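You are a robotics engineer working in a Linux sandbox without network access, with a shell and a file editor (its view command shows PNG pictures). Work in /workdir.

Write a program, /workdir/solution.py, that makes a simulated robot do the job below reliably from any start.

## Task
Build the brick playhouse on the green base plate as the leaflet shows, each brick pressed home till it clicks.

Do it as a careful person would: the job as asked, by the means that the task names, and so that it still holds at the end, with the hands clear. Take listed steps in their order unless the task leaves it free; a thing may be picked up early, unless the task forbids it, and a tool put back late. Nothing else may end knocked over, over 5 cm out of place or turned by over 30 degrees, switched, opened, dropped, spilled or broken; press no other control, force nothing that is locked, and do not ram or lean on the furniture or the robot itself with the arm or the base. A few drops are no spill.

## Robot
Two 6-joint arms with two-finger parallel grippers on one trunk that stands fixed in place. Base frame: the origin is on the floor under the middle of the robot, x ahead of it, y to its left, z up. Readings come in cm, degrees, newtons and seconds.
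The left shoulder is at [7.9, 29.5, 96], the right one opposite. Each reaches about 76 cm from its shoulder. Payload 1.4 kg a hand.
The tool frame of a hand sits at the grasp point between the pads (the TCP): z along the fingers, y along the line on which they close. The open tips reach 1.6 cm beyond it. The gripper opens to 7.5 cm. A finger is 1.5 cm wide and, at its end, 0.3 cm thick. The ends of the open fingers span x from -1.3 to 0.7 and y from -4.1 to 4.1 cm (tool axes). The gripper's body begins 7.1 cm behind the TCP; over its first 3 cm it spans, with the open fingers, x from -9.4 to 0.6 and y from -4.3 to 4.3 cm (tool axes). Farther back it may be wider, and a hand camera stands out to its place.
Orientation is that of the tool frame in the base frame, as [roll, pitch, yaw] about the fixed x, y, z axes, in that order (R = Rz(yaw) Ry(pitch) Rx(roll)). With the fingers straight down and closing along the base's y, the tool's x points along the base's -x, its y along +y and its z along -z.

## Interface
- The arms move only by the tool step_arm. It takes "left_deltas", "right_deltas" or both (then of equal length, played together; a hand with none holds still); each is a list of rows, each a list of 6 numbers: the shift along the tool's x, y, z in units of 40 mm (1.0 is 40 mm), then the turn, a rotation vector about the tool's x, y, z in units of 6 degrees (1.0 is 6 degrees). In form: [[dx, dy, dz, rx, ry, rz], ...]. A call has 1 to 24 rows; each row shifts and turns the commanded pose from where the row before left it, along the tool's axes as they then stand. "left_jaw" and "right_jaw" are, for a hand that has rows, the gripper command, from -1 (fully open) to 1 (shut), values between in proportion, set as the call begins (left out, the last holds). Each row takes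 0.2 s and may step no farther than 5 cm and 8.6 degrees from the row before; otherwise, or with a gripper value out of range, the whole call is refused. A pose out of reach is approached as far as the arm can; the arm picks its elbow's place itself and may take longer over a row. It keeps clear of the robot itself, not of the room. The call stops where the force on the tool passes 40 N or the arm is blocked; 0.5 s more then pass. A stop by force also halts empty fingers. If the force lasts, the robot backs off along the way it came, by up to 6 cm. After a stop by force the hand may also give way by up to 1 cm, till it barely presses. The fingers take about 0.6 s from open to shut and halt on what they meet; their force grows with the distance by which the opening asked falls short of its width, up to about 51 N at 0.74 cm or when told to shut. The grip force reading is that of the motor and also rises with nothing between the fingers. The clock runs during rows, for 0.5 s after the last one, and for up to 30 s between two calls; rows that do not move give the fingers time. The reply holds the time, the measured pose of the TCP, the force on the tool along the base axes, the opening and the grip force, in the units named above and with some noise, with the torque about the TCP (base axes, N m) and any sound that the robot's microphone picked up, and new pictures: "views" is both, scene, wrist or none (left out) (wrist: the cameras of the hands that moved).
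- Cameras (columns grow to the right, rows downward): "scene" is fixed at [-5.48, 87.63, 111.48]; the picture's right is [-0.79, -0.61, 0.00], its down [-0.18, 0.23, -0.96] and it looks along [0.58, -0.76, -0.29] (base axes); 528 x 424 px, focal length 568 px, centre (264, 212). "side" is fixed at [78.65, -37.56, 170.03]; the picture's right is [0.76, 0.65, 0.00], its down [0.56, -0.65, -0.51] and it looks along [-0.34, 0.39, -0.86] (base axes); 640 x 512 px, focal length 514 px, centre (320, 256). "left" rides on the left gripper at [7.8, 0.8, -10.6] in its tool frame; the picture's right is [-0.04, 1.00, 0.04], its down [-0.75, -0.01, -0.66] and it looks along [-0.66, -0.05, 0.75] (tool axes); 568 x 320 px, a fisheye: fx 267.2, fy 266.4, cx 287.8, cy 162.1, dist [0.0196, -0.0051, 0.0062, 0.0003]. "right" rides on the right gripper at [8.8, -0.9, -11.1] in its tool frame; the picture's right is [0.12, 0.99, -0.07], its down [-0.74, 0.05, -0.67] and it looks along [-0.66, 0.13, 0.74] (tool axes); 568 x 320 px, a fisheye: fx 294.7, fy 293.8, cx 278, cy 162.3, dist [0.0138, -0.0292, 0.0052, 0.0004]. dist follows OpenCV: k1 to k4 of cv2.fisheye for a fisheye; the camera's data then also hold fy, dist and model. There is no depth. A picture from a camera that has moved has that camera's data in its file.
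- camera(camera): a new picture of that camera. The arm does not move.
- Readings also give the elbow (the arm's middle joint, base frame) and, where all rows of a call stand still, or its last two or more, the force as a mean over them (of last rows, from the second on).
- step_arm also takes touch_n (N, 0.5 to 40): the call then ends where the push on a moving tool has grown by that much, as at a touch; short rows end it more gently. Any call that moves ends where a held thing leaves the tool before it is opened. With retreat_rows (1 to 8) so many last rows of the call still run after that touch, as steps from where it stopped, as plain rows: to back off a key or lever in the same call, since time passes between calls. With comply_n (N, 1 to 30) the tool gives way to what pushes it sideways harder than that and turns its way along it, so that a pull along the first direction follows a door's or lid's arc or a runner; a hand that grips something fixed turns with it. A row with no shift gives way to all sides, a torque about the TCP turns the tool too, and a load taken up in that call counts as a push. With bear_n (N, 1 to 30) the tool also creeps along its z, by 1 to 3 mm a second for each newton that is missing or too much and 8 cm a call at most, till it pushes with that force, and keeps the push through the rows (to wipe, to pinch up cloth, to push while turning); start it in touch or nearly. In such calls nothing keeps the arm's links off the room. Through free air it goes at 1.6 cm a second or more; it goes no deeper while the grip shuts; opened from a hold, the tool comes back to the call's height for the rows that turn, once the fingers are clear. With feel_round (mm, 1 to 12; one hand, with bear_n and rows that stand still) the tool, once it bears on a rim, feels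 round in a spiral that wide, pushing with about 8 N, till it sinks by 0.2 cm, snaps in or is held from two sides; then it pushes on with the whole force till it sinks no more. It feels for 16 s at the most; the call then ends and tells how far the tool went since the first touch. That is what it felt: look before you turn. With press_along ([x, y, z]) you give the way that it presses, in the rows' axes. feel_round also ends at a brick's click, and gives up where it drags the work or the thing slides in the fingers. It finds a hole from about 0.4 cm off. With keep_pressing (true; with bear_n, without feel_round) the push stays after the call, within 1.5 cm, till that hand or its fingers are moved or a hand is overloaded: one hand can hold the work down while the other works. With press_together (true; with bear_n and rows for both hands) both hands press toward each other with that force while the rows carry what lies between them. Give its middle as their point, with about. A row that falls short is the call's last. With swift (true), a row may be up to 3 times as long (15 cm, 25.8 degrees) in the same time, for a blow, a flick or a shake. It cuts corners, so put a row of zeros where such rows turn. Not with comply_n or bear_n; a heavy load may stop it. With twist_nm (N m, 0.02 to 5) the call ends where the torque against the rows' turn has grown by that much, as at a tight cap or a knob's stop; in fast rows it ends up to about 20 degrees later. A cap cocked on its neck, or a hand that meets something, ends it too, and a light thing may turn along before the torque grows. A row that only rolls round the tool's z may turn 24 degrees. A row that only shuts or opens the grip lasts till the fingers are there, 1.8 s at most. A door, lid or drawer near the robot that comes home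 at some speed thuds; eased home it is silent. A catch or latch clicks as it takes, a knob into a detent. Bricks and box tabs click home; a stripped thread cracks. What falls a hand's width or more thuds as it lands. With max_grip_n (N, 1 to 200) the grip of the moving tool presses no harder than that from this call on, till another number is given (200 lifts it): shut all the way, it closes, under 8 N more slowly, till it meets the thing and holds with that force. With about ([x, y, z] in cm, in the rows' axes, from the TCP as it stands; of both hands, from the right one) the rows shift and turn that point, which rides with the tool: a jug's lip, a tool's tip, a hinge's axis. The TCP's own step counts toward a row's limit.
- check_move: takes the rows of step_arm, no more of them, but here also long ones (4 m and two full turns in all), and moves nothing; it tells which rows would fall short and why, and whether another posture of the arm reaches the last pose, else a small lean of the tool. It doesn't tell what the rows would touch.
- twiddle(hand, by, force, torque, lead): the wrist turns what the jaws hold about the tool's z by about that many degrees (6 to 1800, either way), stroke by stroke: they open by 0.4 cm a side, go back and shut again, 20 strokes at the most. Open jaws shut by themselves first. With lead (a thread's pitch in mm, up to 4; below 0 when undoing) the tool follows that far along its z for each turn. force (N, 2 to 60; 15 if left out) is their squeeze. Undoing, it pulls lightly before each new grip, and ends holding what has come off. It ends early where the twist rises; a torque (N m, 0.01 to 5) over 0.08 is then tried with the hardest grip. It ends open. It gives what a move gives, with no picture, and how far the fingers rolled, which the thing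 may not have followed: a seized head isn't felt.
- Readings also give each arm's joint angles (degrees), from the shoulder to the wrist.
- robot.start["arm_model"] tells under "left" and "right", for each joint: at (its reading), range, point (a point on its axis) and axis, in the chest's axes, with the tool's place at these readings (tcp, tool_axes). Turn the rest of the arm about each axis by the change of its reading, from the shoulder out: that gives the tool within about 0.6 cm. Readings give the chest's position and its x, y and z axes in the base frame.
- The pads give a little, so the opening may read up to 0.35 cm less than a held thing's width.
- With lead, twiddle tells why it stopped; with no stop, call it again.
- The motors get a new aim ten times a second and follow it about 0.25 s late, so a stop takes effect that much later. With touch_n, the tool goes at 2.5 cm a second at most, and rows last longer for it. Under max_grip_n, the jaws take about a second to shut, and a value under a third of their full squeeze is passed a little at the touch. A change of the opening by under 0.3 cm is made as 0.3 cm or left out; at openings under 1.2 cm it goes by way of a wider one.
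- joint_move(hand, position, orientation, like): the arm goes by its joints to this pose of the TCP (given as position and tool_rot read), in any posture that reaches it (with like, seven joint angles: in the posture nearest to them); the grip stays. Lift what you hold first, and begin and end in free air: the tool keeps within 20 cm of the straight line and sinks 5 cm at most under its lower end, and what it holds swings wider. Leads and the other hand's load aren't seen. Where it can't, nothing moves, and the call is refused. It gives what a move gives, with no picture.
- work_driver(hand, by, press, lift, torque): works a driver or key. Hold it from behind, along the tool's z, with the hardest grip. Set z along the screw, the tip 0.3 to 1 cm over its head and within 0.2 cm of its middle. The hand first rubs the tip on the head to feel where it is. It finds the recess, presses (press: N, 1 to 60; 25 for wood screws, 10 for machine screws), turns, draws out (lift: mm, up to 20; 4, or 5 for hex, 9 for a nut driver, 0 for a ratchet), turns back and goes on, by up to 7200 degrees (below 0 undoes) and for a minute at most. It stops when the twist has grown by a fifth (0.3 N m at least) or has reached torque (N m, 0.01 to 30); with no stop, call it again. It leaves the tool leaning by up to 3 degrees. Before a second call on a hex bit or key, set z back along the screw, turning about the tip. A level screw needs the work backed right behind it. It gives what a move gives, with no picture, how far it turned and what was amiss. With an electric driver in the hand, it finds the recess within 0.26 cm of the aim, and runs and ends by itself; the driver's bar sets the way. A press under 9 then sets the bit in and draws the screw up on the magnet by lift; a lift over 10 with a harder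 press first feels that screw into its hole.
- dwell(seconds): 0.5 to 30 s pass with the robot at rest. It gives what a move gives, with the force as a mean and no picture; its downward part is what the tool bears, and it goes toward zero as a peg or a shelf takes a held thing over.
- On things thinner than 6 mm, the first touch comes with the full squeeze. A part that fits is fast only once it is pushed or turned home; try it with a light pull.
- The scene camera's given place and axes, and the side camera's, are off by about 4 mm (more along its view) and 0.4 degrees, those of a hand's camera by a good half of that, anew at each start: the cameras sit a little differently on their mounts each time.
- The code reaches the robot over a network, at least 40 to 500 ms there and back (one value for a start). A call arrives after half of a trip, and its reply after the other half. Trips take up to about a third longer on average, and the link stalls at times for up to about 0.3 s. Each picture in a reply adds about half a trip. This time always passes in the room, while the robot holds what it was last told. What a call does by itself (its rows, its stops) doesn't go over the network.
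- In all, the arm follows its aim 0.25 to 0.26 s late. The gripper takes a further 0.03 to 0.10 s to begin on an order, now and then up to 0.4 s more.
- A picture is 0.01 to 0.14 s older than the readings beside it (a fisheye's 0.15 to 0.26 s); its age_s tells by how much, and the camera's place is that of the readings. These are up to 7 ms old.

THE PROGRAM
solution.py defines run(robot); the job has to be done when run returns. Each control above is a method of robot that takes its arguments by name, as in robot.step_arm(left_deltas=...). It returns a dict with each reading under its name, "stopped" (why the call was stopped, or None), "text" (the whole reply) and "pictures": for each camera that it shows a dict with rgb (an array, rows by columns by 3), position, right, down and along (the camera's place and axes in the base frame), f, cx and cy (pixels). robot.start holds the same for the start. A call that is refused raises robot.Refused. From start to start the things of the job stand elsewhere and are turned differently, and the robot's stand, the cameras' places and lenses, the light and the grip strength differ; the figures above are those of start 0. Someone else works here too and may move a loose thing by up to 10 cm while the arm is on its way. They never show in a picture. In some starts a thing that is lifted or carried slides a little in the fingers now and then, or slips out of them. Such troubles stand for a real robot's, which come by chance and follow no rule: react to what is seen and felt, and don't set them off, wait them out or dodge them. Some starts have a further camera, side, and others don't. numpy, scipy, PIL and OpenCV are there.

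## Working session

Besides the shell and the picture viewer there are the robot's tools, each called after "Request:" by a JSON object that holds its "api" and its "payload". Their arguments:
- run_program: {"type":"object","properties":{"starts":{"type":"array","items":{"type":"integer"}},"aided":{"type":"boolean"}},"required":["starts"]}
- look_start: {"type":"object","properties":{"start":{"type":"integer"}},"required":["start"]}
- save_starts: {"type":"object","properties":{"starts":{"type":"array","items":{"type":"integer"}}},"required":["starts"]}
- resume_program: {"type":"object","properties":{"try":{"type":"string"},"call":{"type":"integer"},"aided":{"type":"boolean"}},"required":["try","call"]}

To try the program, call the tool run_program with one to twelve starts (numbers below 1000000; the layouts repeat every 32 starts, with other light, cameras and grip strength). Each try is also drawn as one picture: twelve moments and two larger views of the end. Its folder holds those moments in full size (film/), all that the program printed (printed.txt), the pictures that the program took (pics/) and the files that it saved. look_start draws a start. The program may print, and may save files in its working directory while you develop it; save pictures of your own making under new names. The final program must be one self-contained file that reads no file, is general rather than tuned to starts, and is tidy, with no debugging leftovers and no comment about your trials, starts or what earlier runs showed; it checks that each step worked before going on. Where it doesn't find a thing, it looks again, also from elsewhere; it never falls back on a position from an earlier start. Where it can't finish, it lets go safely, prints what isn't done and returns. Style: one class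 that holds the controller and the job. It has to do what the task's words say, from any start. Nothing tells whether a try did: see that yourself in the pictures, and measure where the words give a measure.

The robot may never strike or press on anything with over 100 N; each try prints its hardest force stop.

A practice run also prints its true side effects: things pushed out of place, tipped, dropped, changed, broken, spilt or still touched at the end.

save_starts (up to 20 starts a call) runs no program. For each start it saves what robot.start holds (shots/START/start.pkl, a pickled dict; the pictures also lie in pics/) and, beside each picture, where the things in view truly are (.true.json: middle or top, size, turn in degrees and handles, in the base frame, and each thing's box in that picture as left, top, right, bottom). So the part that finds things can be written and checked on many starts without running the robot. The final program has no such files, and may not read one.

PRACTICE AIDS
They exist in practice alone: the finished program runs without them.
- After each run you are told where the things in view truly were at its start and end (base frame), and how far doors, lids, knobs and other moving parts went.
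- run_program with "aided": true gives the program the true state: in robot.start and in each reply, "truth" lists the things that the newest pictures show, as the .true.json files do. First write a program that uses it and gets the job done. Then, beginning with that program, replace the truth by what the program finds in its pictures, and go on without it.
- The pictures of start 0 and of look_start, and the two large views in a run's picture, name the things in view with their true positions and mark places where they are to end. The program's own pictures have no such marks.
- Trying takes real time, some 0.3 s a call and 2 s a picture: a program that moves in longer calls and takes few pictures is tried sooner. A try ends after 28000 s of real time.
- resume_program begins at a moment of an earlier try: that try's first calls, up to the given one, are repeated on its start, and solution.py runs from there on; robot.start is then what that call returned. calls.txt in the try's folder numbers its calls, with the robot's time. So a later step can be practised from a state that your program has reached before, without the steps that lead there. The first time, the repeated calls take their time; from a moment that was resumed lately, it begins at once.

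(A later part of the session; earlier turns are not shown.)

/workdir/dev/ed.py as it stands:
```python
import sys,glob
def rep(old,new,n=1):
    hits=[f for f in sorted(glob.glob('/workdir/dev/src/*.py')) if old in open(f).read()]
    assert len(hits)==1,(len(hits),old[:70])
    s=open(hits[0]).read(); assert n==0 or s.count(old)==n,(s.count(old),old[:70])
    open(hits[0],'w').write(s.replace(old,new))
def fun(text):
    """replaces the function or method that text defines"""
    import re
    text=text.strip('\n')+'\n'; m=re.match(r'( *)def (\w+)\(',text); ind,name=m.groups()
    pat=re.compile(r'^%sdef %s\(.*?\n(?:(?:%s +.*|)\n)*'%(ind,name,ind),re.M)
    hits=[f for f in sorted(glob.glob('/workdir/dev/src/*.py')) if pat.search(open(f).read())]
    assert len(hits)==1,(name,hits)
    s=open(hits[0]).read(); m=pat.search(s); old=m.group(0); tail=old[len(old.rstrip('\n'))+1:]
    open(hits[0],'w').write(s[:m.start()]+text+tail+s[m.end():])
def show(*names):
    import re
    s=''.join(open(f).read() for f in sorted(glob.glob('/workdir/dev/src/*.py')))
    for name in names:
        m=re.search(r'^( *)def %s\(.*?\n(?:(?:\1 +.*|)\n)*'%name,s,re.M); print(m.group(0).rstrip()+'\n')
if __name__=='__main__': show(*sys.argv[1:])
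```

View /workdir/v/b.png

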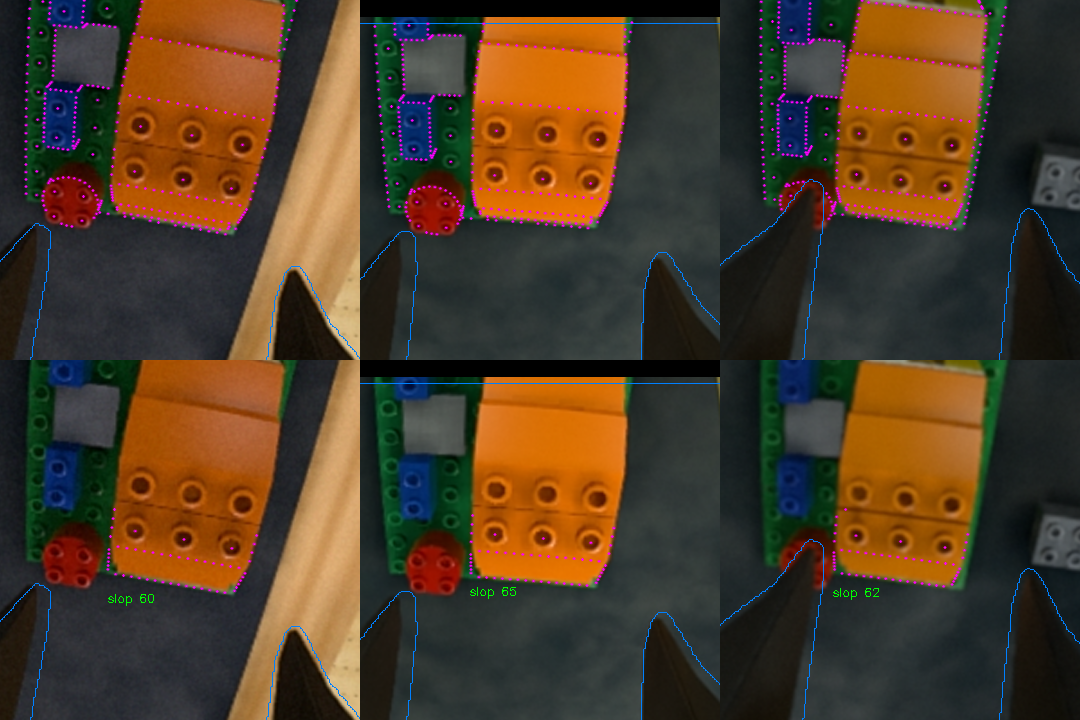

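View /workdir/v/a.png

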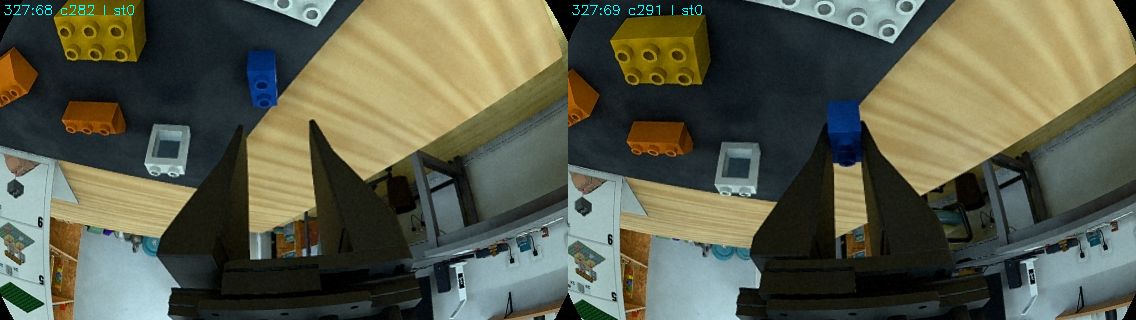

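```bash
cd /workdir && ls && cat dev/go.sh && wc -l dev/src/*.py
```

```text
dev
hops
lg
pics
runs
shots
sm
sol_033.py
solution.py
start0
v
#!/bin/bash
# freezes the present source for a run
cd /workdir/dev && sh mk.sh && mkdir -p frozen && cp sol.py wrap.py dbg.py frozen/ && sed -i "s#sys.path.insert(0,'/workdir/dev')#pass#" frozen/dbg.py && rm -f STOP && cat > /workdir/solution.py <<'F'
import sys; sys.path.insert(0,'/workdir/dev/frozen')
import sol, wrap
def run(robot):
    wrap.main(sol, robot)
F
   198 dev/src/a_geom.py
   155 dev/src/b_parts.py
   208 dev/src/c_vision.py
   124 dev/src/d_find.py
   238 dev/src/e_bricks.py
    76 dev/src/f_plan.py
   139 dev/src/g_grips.py
   131 dev/src/k_moves.py
   163 dev/src/l_look.py
    91 dev/src/m_plan.py
   170 dev/src/n_hands.py
   228 dev/src/o_build.py
    98 dev/src/p_site.py
   132 dev/src/q_job.py
  2151 total
```

```bash
cd /workdir && cat dev/src/o_build.py
```

```text
    # ------------------------------------------------------------ pressing a brick home

    def sight_seat(self, seat, loaded=True):
        """From one picture of both the held part and the house: the tool's goal, and how far the part is from it."""
        view = self.picture(self.held.hand, loaded)
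        self.check_grip(view)
        tool = self.tool(view.hand)
        goal = self.sight_house(view) @ seat.pose @ inv(self.held.pose) @ inv(view.tool) @ tool
        miss, ray = ((tool - goal) @ self.held.pose)[:3, 3], (view.pose - view.tool @ self.held.pose)[:3, 3]
        # A picture tells least along its rays; the height of what the part rests on makes up for that.
        level = seat.wall - 0.06 if 0 < seat.wall < miss[2] + 0.18 else LEAD_IN
        slides = np.clip(miss[2] - np.linspace(level, min(miss[2], level), 6), -0.7, 0.25)
        asides = (miss - np.outer(slides, ray / ray[2])) * (1, 1, 0)
        return Record(goal=goal, miss=miss, aside=asides[0], least=norm(asides).min(), twist=step_of(tool @ inv(goal))[3:])

    def sight_house(self, view):
        """The plate's pose in a picture that has to show it."""
        if not view.plate_studs:
            self.plate_lost = True
            raise RuntimeError('the base plate is not where it was')
        return view.pose @ view.plate

    def approach(self, place, way_round):
        """Brings the held brick over its seat, a little away from the bricks beside that."""
        hand, seat = self.held.hand, Record(pose=place.pose @ way_round)
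        if place.kind is SLOPE:
            seat.pose = seat.pose @ turn(Y, -0.4)       # the low end first, as no fingertip can press there
        beside = [other for other in self.built if other.pose[2, 3] == place.pose[2, 3] and touching(other, place)]
        seat.away = sum(np.sign((place.pose - other.pose)[0, 3]) for other in beside) * self.plate[:3, 0]
        seat.wall = max([other.kind.size[2] for other in beside], default=0)
        self.attempt = Record(hand=hand, pose=self.plate @ seat.pose @ inv(self.held.pose))
        self.travel(hand, shift(0.3 * seat.away + (seat.wall + 2.2) * Z) @ self.attempt.pose)
        for _ in range(3):
            seen = self.sight_seat(seat, loaded=False)
            if norm(seen.miss[:2]) > 2.5 or norm(seen.twist) > 15:
                raise RuntimeError(f'the {place.kind.name} is not over its seat')
            if slack(hand, reading_for(hand, seen.goal, self.errors[hand])) < -5:
                raise RuntimeError(f'the seat is out of reach with this grip on the {place.kind.name}')
            self.settle(hand, shift(0.3 * seat.away + (seat.wall + 1) * Z) @ seen.goal, 0.12, 0.3)
            if norm(seen.miss[:2] - 0.3 * seat.away[:2]) < 0.8 and norm(seen.twist) < 3:
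                break
        return seat, seen

    def land(self, seat, seen):
        """Sets the held brick on its studs, by sight and in small hops. Tells whether it has come down on them.

        Each hop aims where the studs are most likely to catch it, given the places where they did not.
        """
        self.touches, self.landing = self.touches + 1, Record(sounds=len(self.sounds), presses=0, pulled=False)
        # A part that cannot be pressed in the hand first lands beside its studs, to show later that it has sunk.
        beside = 0.25 * self.plate[:3, 0] if self.held_low() and not seat.wall else -0.04 * seat.away * (seat.wall > 1)
        rest = self.leading(self.held.hand, shift(beside + 0.2 * Z) @ seen.goal)
        offsets = grid(*[np.linspace(-0.24, 0.24, 25)] * 2, [0])
        hope, scatter = np.exp(-norm(offsets) / 0.03), np.exp(-0.5 * (norm(offsets - offsets[:, None]) / 0.05) ** 2)
        heights, stuck, stops, lift = [], 0, 0, []
        for hop in range(30):
            way = [up(1.1) @ rest] * (hop > 0) + [up(0.4) @ rest, rest]
            if seat.wall and seen.miss[2] > max(seat.wall - 0.4, 0.46):
                way[:-2] = [shift(0.3 * seat.away + z * Z) @ rest for z in (seat.wall + 0.9, max(seat.wall - 1, 0.3))]
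            stops += not self.touch_down(lift + way)
            seen, last = self.sight_seat(seat), seen
            height, near = seen.miss[2], seen.least < 0.3 and seen.miss[2] < 0.6
            dragged = norm((seen.goal - last.goal)[:2, 3]) > 0.17
            stuck = stuck + 1 + dragged if hop and near and norm(seen.aside - last.aside) < 0.025 else 0
            top = np.median(heights or [height])
            caught = seen.least < 0.1 + 0.04 * stuck + 0.08 * (hop > 2 and height < top - 0.06)
            if self.held_low():
                caught = seen.least < 0.06 + 0.04 * stuck and (stuck > 1 or height < top - 0.045)
            if self.clicked() or near and caught and self.press_in_hand(seat, seen, stuck):
                return True
            if stops > 1 or hop > 6 and top > 0.62:
                break
            heights.append(height)
            hope *= 1 - 0.8 * np.exp(-0.5 * (norm(offsets - seen.aside) / 0.03) ** 2)
            error, pivot = seen.aside - offsets[(scatter @ hope).argmax()], (rest @ self.held.pose)[:3, 3]
            step = -(0.6 if hop else 0.85) * error - 0.03 * seat.away * (seat.wall > 1)
            lift, rest = [up(1.1) @ rest], shift(pivot + step) @ turn(-0.6 * seen.twist) @ shift(-pivot) @ rest
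        return stuck > 0

    def touch_down(self, way):
        """Leads the held part down through poses, then rubs it lightly on what it meets."""
        hand, point = self.held.hand, self.held.pose[:3, 3]
        readings = reading_for(hand, np.array(way), self.errors[hand])
        forces = np.vstack([-1.0 * Z, ring(0.8, -1.5, 6), -3.5 * Z])
        return self.play(hand, [*readings, *(pushing_aim(hand, readings[-1], point, force) for force in forces)],
                         stride=0.8, pause=1, views='wrist')

    def press_in_hand(self, seat, seen, stuck):
        """Presses down the held brick, which the studs seem to have caught. Tells whether it may be let go."""
        hand, point = self.held.hand, self.held.pose[:3, 3]
        if self.held_low():
            # Pressed home, it would leave the fingertips jammed between itself and the next studs.
            return self.push(hand, up(LEAD_IN) @ seen.goal, point, -5 * Z, stride=0.6)
        forces = np.outer([min(21 + 3 * stuck, 29)] * 6 + [3], -Z)
        self.push(hand, seen.goal, point, forces, stride=0.9, pause=1, views='wrist')
        return self.clicked() or stuck > 1 or self.sight_seat(seat).miss[2] < seen.miss[2] - 0.1

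    def held_low(self):
        return apply(self.held_grip()[0], FINGER_RIM)[:, 2].min() < STUD_HEIGHT + 0.1 or self.held.kind.size[2] == FLAT

    def leave_on_studs(self):
        """Lets go of a brick on the house.

        Fingertips that open against the studs beside it would take the plate along, so they rise with no grip on either.
        """
        hand, width = self.held.hand, self.held.width
        self.play(hand, [up(0.1) @ self.reading(hand)], stride=1)
        gaps = [gap for gap in width + np.array([1.6, 1.1])
                if part_clearance(self.house(), apply(self.tool(hand), hand_points(round(gap, 1)))).min() > 0.2]
        gap = max(gaps, default=width + (0.2 if self.held_low() else 0.7))
        for tries, slack_gap in enumerate(width + np.array([0.035, 0, 0.07, -0.03, 0.1] * 2)):
            self.play(hand, [], gap=gap, pause=2)
            if self.gap(hand) > gap - (0.09 if gap < width + 0.3 else 0.15):
                self.held = None
                return self.rise(hand, 4.5)
            self.play(hand, [], gap=0, pause=1)
            self.play(hand, [], gap=slack_gap, pause=2)
            if not tries:
                self.rise(hand, 0.8)
            gap = width + 0.5
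        raise LookupError('the fingertips are caught between the studs')

    def clicked(self):
        """Whether the last sound since the last brick came down on the house is a click."""
        return self.sounds[self.landing.sounds:][-1:] == ['click']

    def clicks_due(self):
        """How many clicks are still to be heard: one for each brick on the house, and one more for each pop."""
        return len(self.built + self.unpressed) + self.sounds.count('pop') - self.sounds.count('click')

    def sticks(self):
        """Whether the house comes along as the held brick is lifted a little; if so, it is set down again."""
        hand = self.held.hand
        before = self.picture(hand, loaded=True)
        self.rise(hand, 1.5)
        view = self.picture(hand, loaded=True)
        pose, studs = fit_house(view, [view.pose @ before.plate], self.built, self.carried(), [0.3])
        if not studs or norm((pose - view.pose @ before.plate)[:3, 3]) > 0.4:
            return False
        self.plate = before.pose @ before.plate
        self.push(hand, before.tool, self.held.pose[:3, 3], -5 * Z, stride=0.6)
        return True

    def best_press(self, point):
        """The best way to set the shut fingertips on a point of the house: hand, pose and the tip's point."""
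        yaws, pitches = grid(range(0, 360, 90), range(-30, 31, 5)).T
        axes, options = self.plate @ turn(Z, yaws) @ FINGERS_DOWN @ turn(Y, pitches), []
        for hand in SIDE:
            tips = np.outer(np.clip(-axes[:, 2, 0] / 0.1, -1, 1), 0.55 * X) + (TIP + self.longer.get(hand, 0)) * Z
            poses = shift(point - apply(axes, tips[:, None])[:, 0]) @ axes
            near = (poses[:, :3, 1] @ self.tool(hand)[:3, 1] > 0.9) & (norm((poses - self.tool(hand))[:, :3, 3]) < 8)
            costs = self.costs(hand, up(1) @ poses) + self.costs(hand, up(3) @ poses) + np.abs(pitches) / 12
            costs += yaws % 180 / 90 + 2 * ~near
            best = costs.argmin()
            options.append(Record(hand=hand, pose=poses[best], tip=tips[best], near=near[best], cost=costs[best]))
        return min(options, key=lambda option: option.cost)

    def over_top(self, place, x=0.0, y=0.0):
        """Brings a hand near a point on top of a brick of the house. Gives the way to press there, and a picture."""
        for _ in range(3):
            view = self.picture(self.working)
            point = view.pose @ view.plate @ place.pose @ shift(x, y, place.kind.hull.corners[:, 2].max())
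            press = self.attempt = self.best_press(point[:3, 3])
            if press.near:
                return press, view
            self.travel(press.hand, up(3) @ press.pose, FULL_GAP)
        raise RuntimeError(f'no hand gets over the {place.kind.name}')

    def press_down(self, press, kind, harder):
        """Presses a brick with the shut fingertips, which leaves it free to sit level."""
        hand, studs = press.hand, min(kind.size[:2].prod() / PITCH ** 2, 10)
        force = min((11 + 1.9 * studs) * 1.3 ** harder, 39)
        self.follow(hand, [up(2) @ press.pose], gap=0, pause=1)
        self.settle(hand, up(1.2) @ press.pose, 0.15, 0.5)
        self.touches += 1
        self.push(hand, self.leading(hand, press.pose), press.tip, -np.outer((0, 2, force, force, force, 0), Z), stride=1)
        self.follow(hand, [up(3) @ press.pose], stride=1.5)
        self.play(hand, [], gap=FULL_GAP, pause=3, views='wrist')

    def off_seat(self, view, place):
        """The last brick as a picture shows it, and how far it is off its seat: across the line of sight, and upward."""
        plate = view.pose @ view.plate
        others = standing(plate, self.built)[1:]
        evidence = evidence_for(view, self.palette[view.hand], place.kind, others)
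        part = fitted(view, place.kind, plate @ place.pose, np.eye(4), (0.3, 0.3, 0.3, 3, 3, 3), evidence, others)
        if not part or part.score < 0.4:
            return None, np.inf, np.inf
        part.level, part.detail, miss = True, 0, (part.pose - plate @ place.pose)[:3, 3]
        return part, norm(np.cross(miss, unit((view.pose - part.pose)[:3, 3]))), miss[2]

    def press_home(self, place):
        """Takes the next step in pressing a brick that has been let go on its studs. Tells whether it is home.

        Where clicks are still due, the one that was heard may have been another brick's, so the picture has to agree.
        """
        kind, landing = place.kind, self.landing
        if self.clicked() and self.clicks_due() <= 0:
            return True
        heard = self.sounds[landing.sounds:]
        along = (0, 0, 0.25, -0.25, 0, 0)[landing.presses] * kind.size[0] * (kind is not SLOPE)
        press, view = self.over_top(place, along)
        part, off, height = self.off_seat(view, place)
        if height < 0.07 and off < 0.55 and landing.presses > (0 if self.clicked() else 1 if 'click' in heard else 4):
            return True
        if landing.presses == 5 and landing.pulled and off < 0.55:
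            return True
        if landing.presses == 5 or off > (0.55 if landing.presses < 2 or landing.pulled else 0.33):
            self.sight_house(view)
            self.unpressed, self.loose = [], self.loose + [part] * bool(part)
            self.miss(press.pose[:3, 3])
            raise RuntimeError(f'the {kind.name} has not clicked')
        landing.presses += 1
        self.press_down(press, kind, max(landing.presses - 1 - heard.count('pop'), 0))
        return False

    def press_again(self, places):
        """Takes the next step in pressing bricks of which one has popped loose. Tells whether that is over."""
        if self.clicks_due() <= 0 or not places:
            return True
        place = places.pop(0)
        for top in self.built[::-1]:
            point, half = (inv(top.pose) @ place.pose)[:2, 3], top.kind.size[:2] / 2
            if (np.abs(point) < half + 0.1).all():
                break
        point = np.clip(point, PITCH / 2 - half, half - PITCH / 2) * (top.kind is not SLOPE)
        self.press_down(self.over_top(top, *point)[0], top.kind, 1 if top is place else 2)
        return False
```

```bash
cd /workdir && cat dev/src/q_job.py; cat dev/wrap.py
```

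```text
    # ------------------------------------------------------------ the job

    def fetch(self, place):
        """Picks up the brick that is best for a seat, or else deals with something that is in the way."""
        parts = self.find(place.kind)
        on_plate = [part for part in parts if part_clearance(self.house()[:1], middle_of(part) * (1, 1, 0)
                                                             + self.plate[2, 3] * Z) < 0.5]
        parts = on_plate or parts
        outlooks = [self.outlook(place, self.plate, part) for part in parts]
        costs = [self.best_grip(part, outlook.onward).cost for part, outlook in zip(parts, outlooks)]
        part, outlook = parts[np.argmin(costs)], outlooks[np.argmin(costs)]
        if min(costs) < DEAD_END:
            self.grasp(part, outlook.onward)
            if on_plate and self.landing and self.sticks():
                self.leave_on_studs()
                self.unpressed, self.landing.presses, self.landing.pulled = [place], 2, True
            else:
                self.lift()
        elif not self.look_closer(part):
            self.make_way(part, middle_of(part) if outlook.from_stop.min() < DEAD_END else (self.plate @ place.pose)[:3, 3])

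    def make_way(self, part, point):
        """Deals with the nearest thing that may keep a hand with a part from a point: moves it, or finds it is not there."""
        for other in sorted(self.loose, key=lambda other: part_clearance([other], point, 20)):
            if other is part or norm(middle_of(other) - point) > 14:
                continue
            if other.score < 0.65:
                if not self.look_closer(other):
                    self.loose = [kept for kept in self.loose if kept is not other]
                return
            if self.best_grip(other).cost < DEAD_END:
                self.keep_free = [Record(kind=PLATE, pose=shift(*point[:2], self.plate[2, 3]))]
                self.move_aside(other, self.plate)
                return
        self.doubts = []
        raise RuntimeError(f'there is no way to bring the {part.kind.name} to its seat')

    def set_on(self, place):
        """Sets the held brick on its seat and lets go, or else puts it down for a better grip."""
        held, self.keep_free = self.held, []
        cost, way_round = self.seat_costs(held.hand, place, self.plate, self.held_grip(), held.width)
        if not held.square or cost[0] > REGRIP + 1:
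            stop = self.best_stop(place, self.plate)
            if not held.square or cost[0] > min(stop.cost + 1, DEAD_END):
                self.put_down(stop)
                return
        over_seat, landed = self.approach(place, way_round[0]), True
        try:
            landed = self.land(*over_seat)
        except RuntimeError as trouble:
            print(f'step {place.step}: {trouble}; letting go, as the studs may hold the brick')
        if not landed and not self.sticks():
            raise RuntimeError(f'the {place.kind.name} does not go onto its studs')
        self.leave_on_studs()
        self.unpressed = [place]

    def next_brick(self, place):
        """Takes the next step in filling a seat. Tells whether its brick is home."""
        if self.unpressed:
            return self.press_home(place)
        if not self.held:
            self.fetch(place)
        elif self.held.kind is place.kind:
            self.set_on(place)
        else:
            self.put_by(self.plate)
        return False

    def persist(self, name, step, *arguments):
        """Repeats a step till it tells that it is done, and puts things right where it goes wrong."""
        self.failed, self.cramped, troubled = [], [], False
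        for _ in range(40):
            try:
                if troubled:
                    self.recover()
                troubled = False
                if step(*arguments):
                    return
            except (RuntimeError, self.robot.Refused) as trouble:
                print(f'{name}: {trouble}; trying again')
                troubled = True
        raise LookupError(f'{name} could not be done')

    def recover(self):
        """Notes where a step went wrong, draws the hand back, and makes sure of what it holds and of the plate."""
        hand, attempt, self.attempt, self.site = self.working, self.attempt, None, None
        self.failed += [attempt] * bool(attempt)
        if self.held and self.gap(hand) < self.held.width - 0.9:
            self.held = None
            self.miss(self.tool(hand)[:3, 3])
        if attempt and self.clearance(apply(self.tool(hand), hand_points(round(self.gap(hand)), 2))).min() < 1:
            self.rise(hand, 3)
        if self.plate_lost:
            self.find_plate()

    def withdraw(self):
        """Takes the next step in getting both hands empty and clear of the work. Tells whether they are."""
        if self.held:
            self.put_by(self.plate)
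        for hand in sorted(SIDE, key=lambda hand: hand != self.working):
            self.park(hand)
        return True

    def add_brick(self, place):
        """Fills a seat. If that makes another brick pop loose, those round it are pressed till it has clicked again."""
        due = self.clicks_due()
        self.persist(f'step {place.step}', self.next_brick, place)
        self.built.append(self.unpressed.pop())
        if self.clicks_due() > due:
            beside = [other for other in self.built[-2::-1] if touching(other, place)]
            self.persist(f'step {place.step}', self.press_again, beside + [place])

    def build(self):
        try:
            self.persist('making room', self.withdraw)
            self.persist('looking round', self.survey)
            self.persist('step 1', self.set_plate)
            for place in HOUSE:
                self.add_brick(place)
            print('The playhouse is built.')
        except LookupError as trouble:
            left = ', '.join(f'{place.kind.name} (step {place.step})' for place in HOUSE[len(self.built):])
            print(f'Giving up, as {trouble}. Not pressed home: {left}.')
        try:
            self.persist('getting the hands clear', self.withdraw)
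        except LookupError as trouble:
            print(f'Stopping here, as {trouble}.')


def run(robot):
    Builder(robot).build()
"""dev wrapper: logs every picture and call"""
import sys,pickle,time,os,traceback,copy
import numpy as np, cv2
cv2.setNumThreads(1)
np.set_printoptions(precision=2, suppress=True, linewidth=190)
def slim(parts): return [dict({k:v for k,v in vars(p).items() if k!='kind'},kind=p.kind.name) for p in parts]
T0=time.time(); MAXT=9
def make(sol):
    class Dev(sol.Builder):
        n=0; pics=0
        def play(s,hand,aims,**k):
            r=super().play(hand,aims,**k)
            with open('calls.pkl','ab') as f: pickle.dump(dict(n=s.robot.n,hand=hand,aim=s.aim[hand],aims=np.array(aims),reading=s.reading(hand),ok=r,k=k,reply={a:b for a,b in s.reply.items() if a not in('pictures','truth')}),f)
            if s.reply.get('heard'): s.P('     heard',s.reply['heard'])
            if not r: print('   !! stopped',s.reply['stopped'],sol.re.findall('.*out of reach.*',s.reply['text']) if not s.reply['stopped'] else '')
            return r
        def camera_reading(s,h): return super().camera_reading(h) if h in s.reply.get('pictures',{}) else np.eye(4)
        def state(s): return dict(errors=s.errors,plate=s.plate,mat=s.mat,built=len(s.built+s.unpressed),loose=slim(s.loose),held=s.held and slim([s.held])[0],mount=s.mount,palette=s.palette,aim=s.aim,parked=s.parked)
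        def picture(s,hand,*a,**k):
            st=copy.deepcopy(s.state())
            v=super().picture(hand,*a,**k)
            with open('views.pkl','ab') as f: pickle.dump(dict(i=s.pics,call=s.robot.n,hand=hand,reply=s.reply,before=st,plate=s.plate,errors=s.errors,studs=v.plate_studs),f)
            v.i=s.pics; s.pics+=1
            return v
        def P(s,*a): print('[%d|%d]'%(s.robot.n,s.pics),*a,flush=True)
        def tr(s,kind,p):
            from dbg import NAMES
            T=[t for t in s.reply.get('truth',[]) if NAMES[t['name']].name==kind.name and np.linalg.norm(np.array(t['centre'])-p)<3]
            return T[0] if T else None
        def grasp(s,part,onward):
            s.P('pick',part.kind.name,sol.middle_of(part),'lean %d sc %.2f'%(sol.lean(part.pose),part.score)); super().grasp(part,onward)
        def lower(s,hand,part,goal):
            super().lower(hand,part,goal); s.P('  grip',hand,'sc %.2f slant %d'%(part.score,180-sol.lean(goal)),'miss',(s.tool(hand)-goal)[:3,3],{k:round(float(v),2) for k,v in s.longer.items()})
        def leave_on_studs(s):
            n=s.robot.n; super().leave_on_studs()
            if s.robot.n-n>3: s.P('  WEDGED',s.robot.n-n)
        def check_grip(s,view):
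            p=s.held.pose; super().check_grip(view); d=sol.step_of(sol.inv(sol.shift(p[:3,3]))@s.held.pose@sol.inv(p)@sol.shift(p[:3,3]))
            s.P('  held sc %.2f'%s.held.score,d,'gap',s.gap(s.held.hand))
        def sight_seat(s,sp,**k):
            g=super().sight_seat(sp,**k); h=s.held.hand; T=s.tool(h); ax=sol.unit(T[:3,1]*(1,1,0))
            s.P('  seat',g.miss,'aside',np.array([np.cross(ax,-sol.Z),ax])@g.aside,'rot',sol.step_of(sol.inv(g.goal)@T)[3:].round(1),'Fz',s.reply[h+'_wrist_force'][2]); return g
        def put_down(s,stop): s.P('  put down',stop.pose[:3,3],'lean %d tip %d'%(sol.lean(stop.pose),sol.norm(sol.step_of(stop.tip)[3:]))); super().put_down(stop)
        def approach(s,place,w): s.save(); return super().approach(place,w)
        def land(s,*a): r=super().land(*a); s.P('  engaged',r,s.sounds[s.landing.sounds:],'slant %d'%(180-sol.lean(s.tool(s.held.hand)))); return r
        def off_seat(s,*a): r=super().off_seat(*a); s.P('  off %.2f'%r[1],r[0] and (r[0].pose-a[0].pose@a[0].plate@a[1].pose)[:3,3],s.attempt.hand,'slant %d'%(180-sol.lean(s.attempt.pose))); return r
        def press_home(s,place):
            r=super().press_home(place)
            if r: s.P('  due %d HOME'%s.clicks_due(),s.sounds[s.landing.sounds:],s.landing.presses)
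            return r
        def sticks(s): r=super().sticks(); s.P('  STICKS',r); return r
        def press_again(s,places):
            n=[[p is q for q in sol.HOUSE].index(True) for p in places[:1]]; r=super().press_again(places)
            if not r: s.P('  AGAIN',n[0],'due',s.clicks_due())
            return r
        def persist(s,name,step,*a):
            if step==s.press_again: return super().persist(name,step,*a)
            s.P('===',len(s.built),a[0].kind.name if a else name,'t',s.reply['time'],'cpu %d'%time.process_time(),'min %.1f'%((time.time()-T0)/60)); s.troubles=0
            s.save()
            try: super().persist(name,step,*a)
            except LookupError: traceback.print_exc(file=open('tb.txt','w')); raise
        def recover(s):
            s.troubles+=1
            if s.troubles>MAXT or os.path.exists('/workdir/dev/STOP'): raise KeyboardInterrupt
            super().recover()
        def choose_site(s):
            p=super().choose_site(); s.P('site',s.plate[:2,3],'%d ->'%sol.heading(s.plate[:3,0]),p[:2,3],'%d'%sol.heading(p[:3,0]),s.site_costs(np.array([s.plate,s.plate@sol.turn(sol.Z,180),p])),s.slides_to(p[None])[1].sum()); return p
        def slide_plate(s,way): super().slide_plate(way); s.P('slid',s.plate[:2,3],'%d'%sol.heading(s.plate[:3,0]))
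        def dump(s): return {k:v for k,v in vars(s).items() if k not in('robot','reply','yaws','loose','built','held','keep_free','unpressed')}|dict(loose=slim(s.loose),built=len(s.built),held=s.held and slim([s.held])[0])
        def save(s): pickle.dump(s.dump(),open('state%d.pkl'%s.robot.n,'wb'))
        def restore(s,f):
            d=pickle.load(open(f,'rb')); BY={k.name:k for k in sol.KINDS}; vars(s).update(d)
            if 'landing' not in d: s.sounds=['click']*d['built']
            for p in s.palette.values(): p.yellow=getattr(p,'yellow',.07)
            s.loose=[sol.Record(**dict(p,kind=BY[p['kind']])) for p in d['loose']]; s.built=sol.HOUSE[:d['built']]; s.held=d.get('held') and sol.Record(**dict(d['held'],kind=BY[d['held']['kind']])); s.robot.n=int(f.split('state')[-1][:-4])
        def survey(s):
            super().survey(); import collections
            c=collections.Counter(p.kind.name for p in s.loose); c.subtract(s.needed())
            s.P('survey',{k:v for k,v in c.items() if v},np.sort([p.score for p in s.loose])[:4],'mat',s.mat.half); pickle.dump(s.state(),open('state.pkl','wb')); return True
    return Dev
class Count:
    def __init__(s,robot): s.r=robot; s.n=0; s.start=robot.start; s.Refused=robot.Refused
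    def __getattr__(s,name):
        def f(**k):
            s.n+=1; return getattr(s.r,name)(**k)
        return f
def main(sol,robot,job=None):
    out=sys.stdout; sys.stdout=open('log.txt','w',buffering=1)
    b=make(sol)(Count(robot))
    try:
        if robot.start['time']>0:
            line=min((l.split() for l in open('/workdir/dev/resume.txt')),key=lambda l:sum(np.linalg.norm(pickle.load(open(l[0],'rb'))['aim'][h][:3,3]-robot.start[h+'_position']) for h in sol.SIDE))+[99]; b.restore(line[0])
        if job: job(b)
        elif robot.start['time']>0:
            if not b.built and b.site is None: b.persist('step 1',b.set_plate)
            for place in sol.HOUSE[len(b.built):len(b.built)+int(line[1])]: b.add_brick(place)
            b.withdraw()
        else: b.build()
    except BaseException: traceback.print_exc(file=open('tb.txt','w')); print('EXC',repr(sys.exc_info()[1]))
    b.P('END built',len(b.built),'t',b.reply['time'],'cpu %d'%time.process_time(),'MB',__import__('resource').getrusage(0).ru_maxrss//1000)
    sys.stdout=out; print('built',len(b.built))
```

```bash
cd /workdir && ls runs | tail -14 && cat dev/toff.py && cat dev/dbg.py && grep -n "=== 16" -A70 runs/036*319*/log.txt | cut -c1-170 | grep -v "held sc" | tail -60
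```

```text
034_start273
035_start273
036_start305
036_start307
036_start309
036_start310
036_start311
036_start314
036_start315
036_start316
036_start317
036_start319
036_start323
036_start327
from dbg import *
R={}
for d in sorted(glob.glob('/workdir/runs/03[13]*')):
    run=d.split('/')[-1]; T=open(d+'/log.txt').read(); L=load(run)
    for blk in re.split(r'(?m)^(?=\[\d+\|\d+\] ===)',T)[1:]:
        n=int(re.match(r'\[(\d+)\|(\d+)\] === (\d+)',blk)[3]); m=re.search(r'\|(\d+)\]   HOME',blk)
        if not m: continue
        l=L[int(m[1])-1]; v=vw(l); st=l['before']; h=v.hand
        b=Builder.__new__(Builder); vars(b).update(built=HOUSE[:n],unpressed=[HOUSE[n]],palette=st['palette'],plate=st['plate'],mat=st['mat'],loose=fat(st['loose']),held=None,sightings=[Record(hand=h)]*3)
        pose,studs=b.track_plate(v); v.plate=inv(v.pose)@(pose if studs else b.plate)
        part,off=b.off_seat(v,HOUSE[n]); z=(middle_of(part)-apply(v.pose@v.plate@HOUSE[n].pose,part.kind.hull.middle[None])[0])[2] if part else 9
        R.setdefault(n,[]).append((min(off,9),z,studs))
pickle.dump(R,open('/tmp/off.pkl','wb'))
for n,r in R.items():
    r=np.array(r); print(n,len(r),'off',np.sort(r[:,0])[[len(r)//2,-3,-2,-1]],'z',np.sort(r[:,1])[[0,len(r)//2,-3,-2,-1]],'nostuds',(r[:,2]==0).sum())
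import sys,pickle,glob,json,time; sys.path.insert(0,'/workdir/dev')
from sol import *
import sol
np.set_printoptions(precision=2, suppress=True, linewidth=190)
NAMES={'green base plate':PLATE,'yellow two-by-three brick':YELLOW_2X3,'yellow one-by-two brick':YELLOW_1X2,'grey two-by-two building tile':TILE,'blue one-by-two brick':BLUE_1X2,'yellow one-by-six brick':YELLOW_1X6,'red round brick':ROUND,'white one-by-two window frame':WINDOW,'white three-by-six building plate':CEILING,'orange two-by-three sloped brick':SLOPE}
def rd(r,h):
    T=shift(r[h+'_position']); T[:3,:3]=Rotation.from_euler('xyz',r[h+'_tool_rot'],degrees=True).as_matrix(); return T
def cam(c):
    T=shift(c['position']); T[:3,:3]=np.array([c['right'],c['down'],c['along']]).T; return T
def tpart(t):
    k=NAMES[t['name']]
    return Record(kind=k,pose=shift(*t['centre'][:2],t['foot_top_z'][0])@turn(Z,t['yaw']+(90 if k is YELLOW_2X3 else 0)),t=t)
def draw(view,parts,z=3,blockers=(),crop=None,label=True,mask=True):
    im=cv2.resize(view.lens['rgb'][...,::-1],None,fx=z,fy=z,interpolation=cv2.INTER_CUBIC)
    if mask:
        m=cv2.resize(view.open.view(np.uint8),None,fx=z,fy=z,interpolation=cv2.INTER_NEAREST)
        cv2.drawContours(im,cv2.findContours(m,cv2.RETR_LIST,cv2.CHAIN_APPROX_SIMPLE)[0],-1,(255,128,0),1)
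    for p in parts:
        P,_,o,S=visible_features(view,p,[q for q in (*parts,*blockers) if q is not p])
        for u in project(view,np.vstack([P,S])): cv2.circle(im,tuple(np.rint(((u+.5)*z-.5)*8).astype(int)),6 if z>1.6 else 2,(255,0,255),-1,cv2.LINE_AA,3)
        if label and len(P):
            u=project(view,P); cv2.putText(im,p.kind.name.split()[1][:4]+(' %d'%(100*p.score) if hasattr(p,'score') else ''),(int(u[:,0].min()*z),int(u[:,1].max()*z+11)),0,.4,(0,255,0),1)
    if crop is not None:
        x,y,w,h=[int(c*z) for c in crop]; im=cv2.copyMakeBorder(im,h,h,w,w,0); im=im[y+h:y+2*h,x+w:x+2*w]
        if im.shape[:2]!=(h,w): im=np.zeros((h,w,3),'u1')
    return np.ascontiguousarray(im)
def sheet(ims,cols,name='a'):
    ims=list(ims)
    while len(ims)%cols: ims.append(ims[0]*0)
    cv2.imwrite(f'/workdir/v/{name}.png',np.vstack([np.hstack(ims[i:i+cols]) for i in range(0,len(ims),cols)]))
def tag(im,s): return cv2.putText(im,str(s),(3,14),0,.45,(255,255,0),1)
def load(run,name='views'):
    L=[]
    with open(glob.glob(f'/workdir/runs/{run}')[0]+f'/{name}.pkl','rb') as f:
        while True:
            try: L.append(pickle.load(f))
            except EOFError: return L
def vw(l,st=None):
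    st=st or l['before']; h=l['hand']; r=l['reply']; c=r['pictures'][h]; e=l.get('errors',st['errors'])[h]; m=st['mount'][h]
    T=true_pose(h,cam(c)@inv(m),e); v=make_view(c,T,m@nudge(e[7:13]),r[h+'_finger_gap']); v.hand=h; v.tool=T; v.i=l['i']; return v
BY={k.name:k for k in KINDS+[PLATE]}
def fat(P): return [Record(**dict(p,kind=BY[p['kind']])) for p in P]
def around(v,p,parts,z=3,w=90,**k):
    u=project(v,p); return draw(v,parts,z,crop=(u[0]-w/2,u[1]-w/2,w,w),**k)
def builder(run,call):
    import wrap
    n=run.split('start')[1]; d=glob.glob(f'/workdir/runs/{run}')[0]
    C=[c for c in load(run,'calls') if c['n']<=call]
    b=wrap.make(sol)(Record(start=pickle.load(open('/workdir/shots/0/start.pkl','rb')),n=0)); b.restore(f'{d}/state{call}.pkl'); b.reply=dict(C[-1]['reply'],pictures={}); return b
def first(run,n):
    L=[]
    with open(f'/workdir/runs/{run}/views.pkl','rb') as f:
        for _ in range(n):
            try: L.append(pickle.load(f))
            except EOFError: break
    return L
406:[645|215] === 16 orange slope t 1520.4 cpu 81 min 66.0
407-[645|215] pick orange slope [ 50.6  -24.55  75.34] lean 1 sc 0.91
408-[653|216]   grip right sc 0.92 slant 12 miss [-0.05  0.08  0.03] {'right': -0.06, 'left': 0.03}
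411-[659|218]   seat [0.64 0.21 3.81] aside [-0.7  -0.48] rot [-0.3  0.8  0. ] Fz -0.5
413-[662|219]   seat [0.06 0.26 0.27] aside [-0.21  0.06] rot [ 0.4 -3.3  0.1] Fz 4.3
415-[663|220]   seat [0.06 0.21 0.21] aside [-0.1   0.03] rot [-0.1 -1.5  0.2] Fz 1.6
417-[664|221]   seat [0.05 0.2  0.21] aside [-0.09  0.04] rot [-0.1 -0.2  0.1] Fz 1.0
418-[666|221]      heard pop
419-[666|221]   engaged True ['click', 'pop'] slant 11
420-[670|222]   off 0.12 [ 0.08  0.12 -0.  ] right slant 5
421-[673|222]      heard click
422-[675|223]   off 0.35 [0.25 0.19 0.15] right slant 4
423-[680|224]   off 0.33 [0.22 0.23 0.11] right slant 4
424-step 8: the orange slope has not clicked; trying again
425-[690|229] pick orange slope [33.67  4.01 76.82] lean 145 sc 0.67
426-step 8: the orange slope is not where it was; trying again
427-[771|258] pick orange slope [31.71  5.32 75.27] lean 42 sc 0.70
428-step 8: the orange slope is not where it was; trying again
429-[794|266] pick orange slope [32.02  6.29 75.37] lean 37 sc 0.71
430-step 8: the orange slope is not where it was; trying again
431-[817|274] pick orange slope [33.65  5.24 75.75] lean 147 sc 0.72
432-step 8: the orange slope is not where it was; trying again
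433-[844|282] pick orange slope [34.19  4.7  76.83] lean 147 sc 0.72
434-step 8: the orange slope is not where it was; trying again
435-[866|290] pick orange slope [32.14  6.19 75.45] lean 33 sc 0.69
436-step 8: the orange slope is not where it was; trying again
437-[889|298] pick orange slope [33.19  5.95 75.78] lean 147 sc 0.68
438-step 8: the orange slope is not where it was; trying again
439-Giving up, as no orange slope is to be found. Not pressed home: orange slope (step 8), dark grey 2x2 brick (step 9).
440:[985|331] === 16 getting the hands clear t 2553.5 cpu 136 min 84.7
441-[986|331] END built 16 t 2556.8 cpu 136 MB 454
```

```bash
cd /workdir/dev && python ed.py fitted fit_part evidence_for picture track_plate fit_house standing play __init__ 2>/dev/null | head -230
```

```text
def fitted(view, kind, pose, axes, spread, evidence, blockers, rounds=2):
    """A part fitted from a pose that is in doubt by spread along and about the axes, with its score."""
    starts, found = [(pose, evidence, 0.45)], []
    if not len(kind.studs):
        # The sides of a tile may look like the mat, which makes its top pass for the whole of it.
        to_eye = unit(view.pose[:3, 3] - pose[:3, 3])
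        starts += [(shift(step * to_eye * (1, 1, 0)) @ pose, None, 0.2) for step in (0, 0.3, 0.6)]
    for start, cue, reach in starts:
        part, moved = Record(kind=kind, pose=start), np.zeros(6)
        for window in (reach, 0.2)[:rounds]:
            result = fit(view, [part], shift(middle_of(part) - axes[:3, 3]) @ axes, spread, blockers, window, cue)
            if result is None:
                break
            part.pose, moved = result.motion @ part.pose, moved + result.step
        else:
            part.score = judge(view, part, result, evidence) - 0.004 * norm(moved[2:5] / spread[2:5]) ** 2
            found.append(part)
    return max(found, key=lambda part: part.score, default=None)
```

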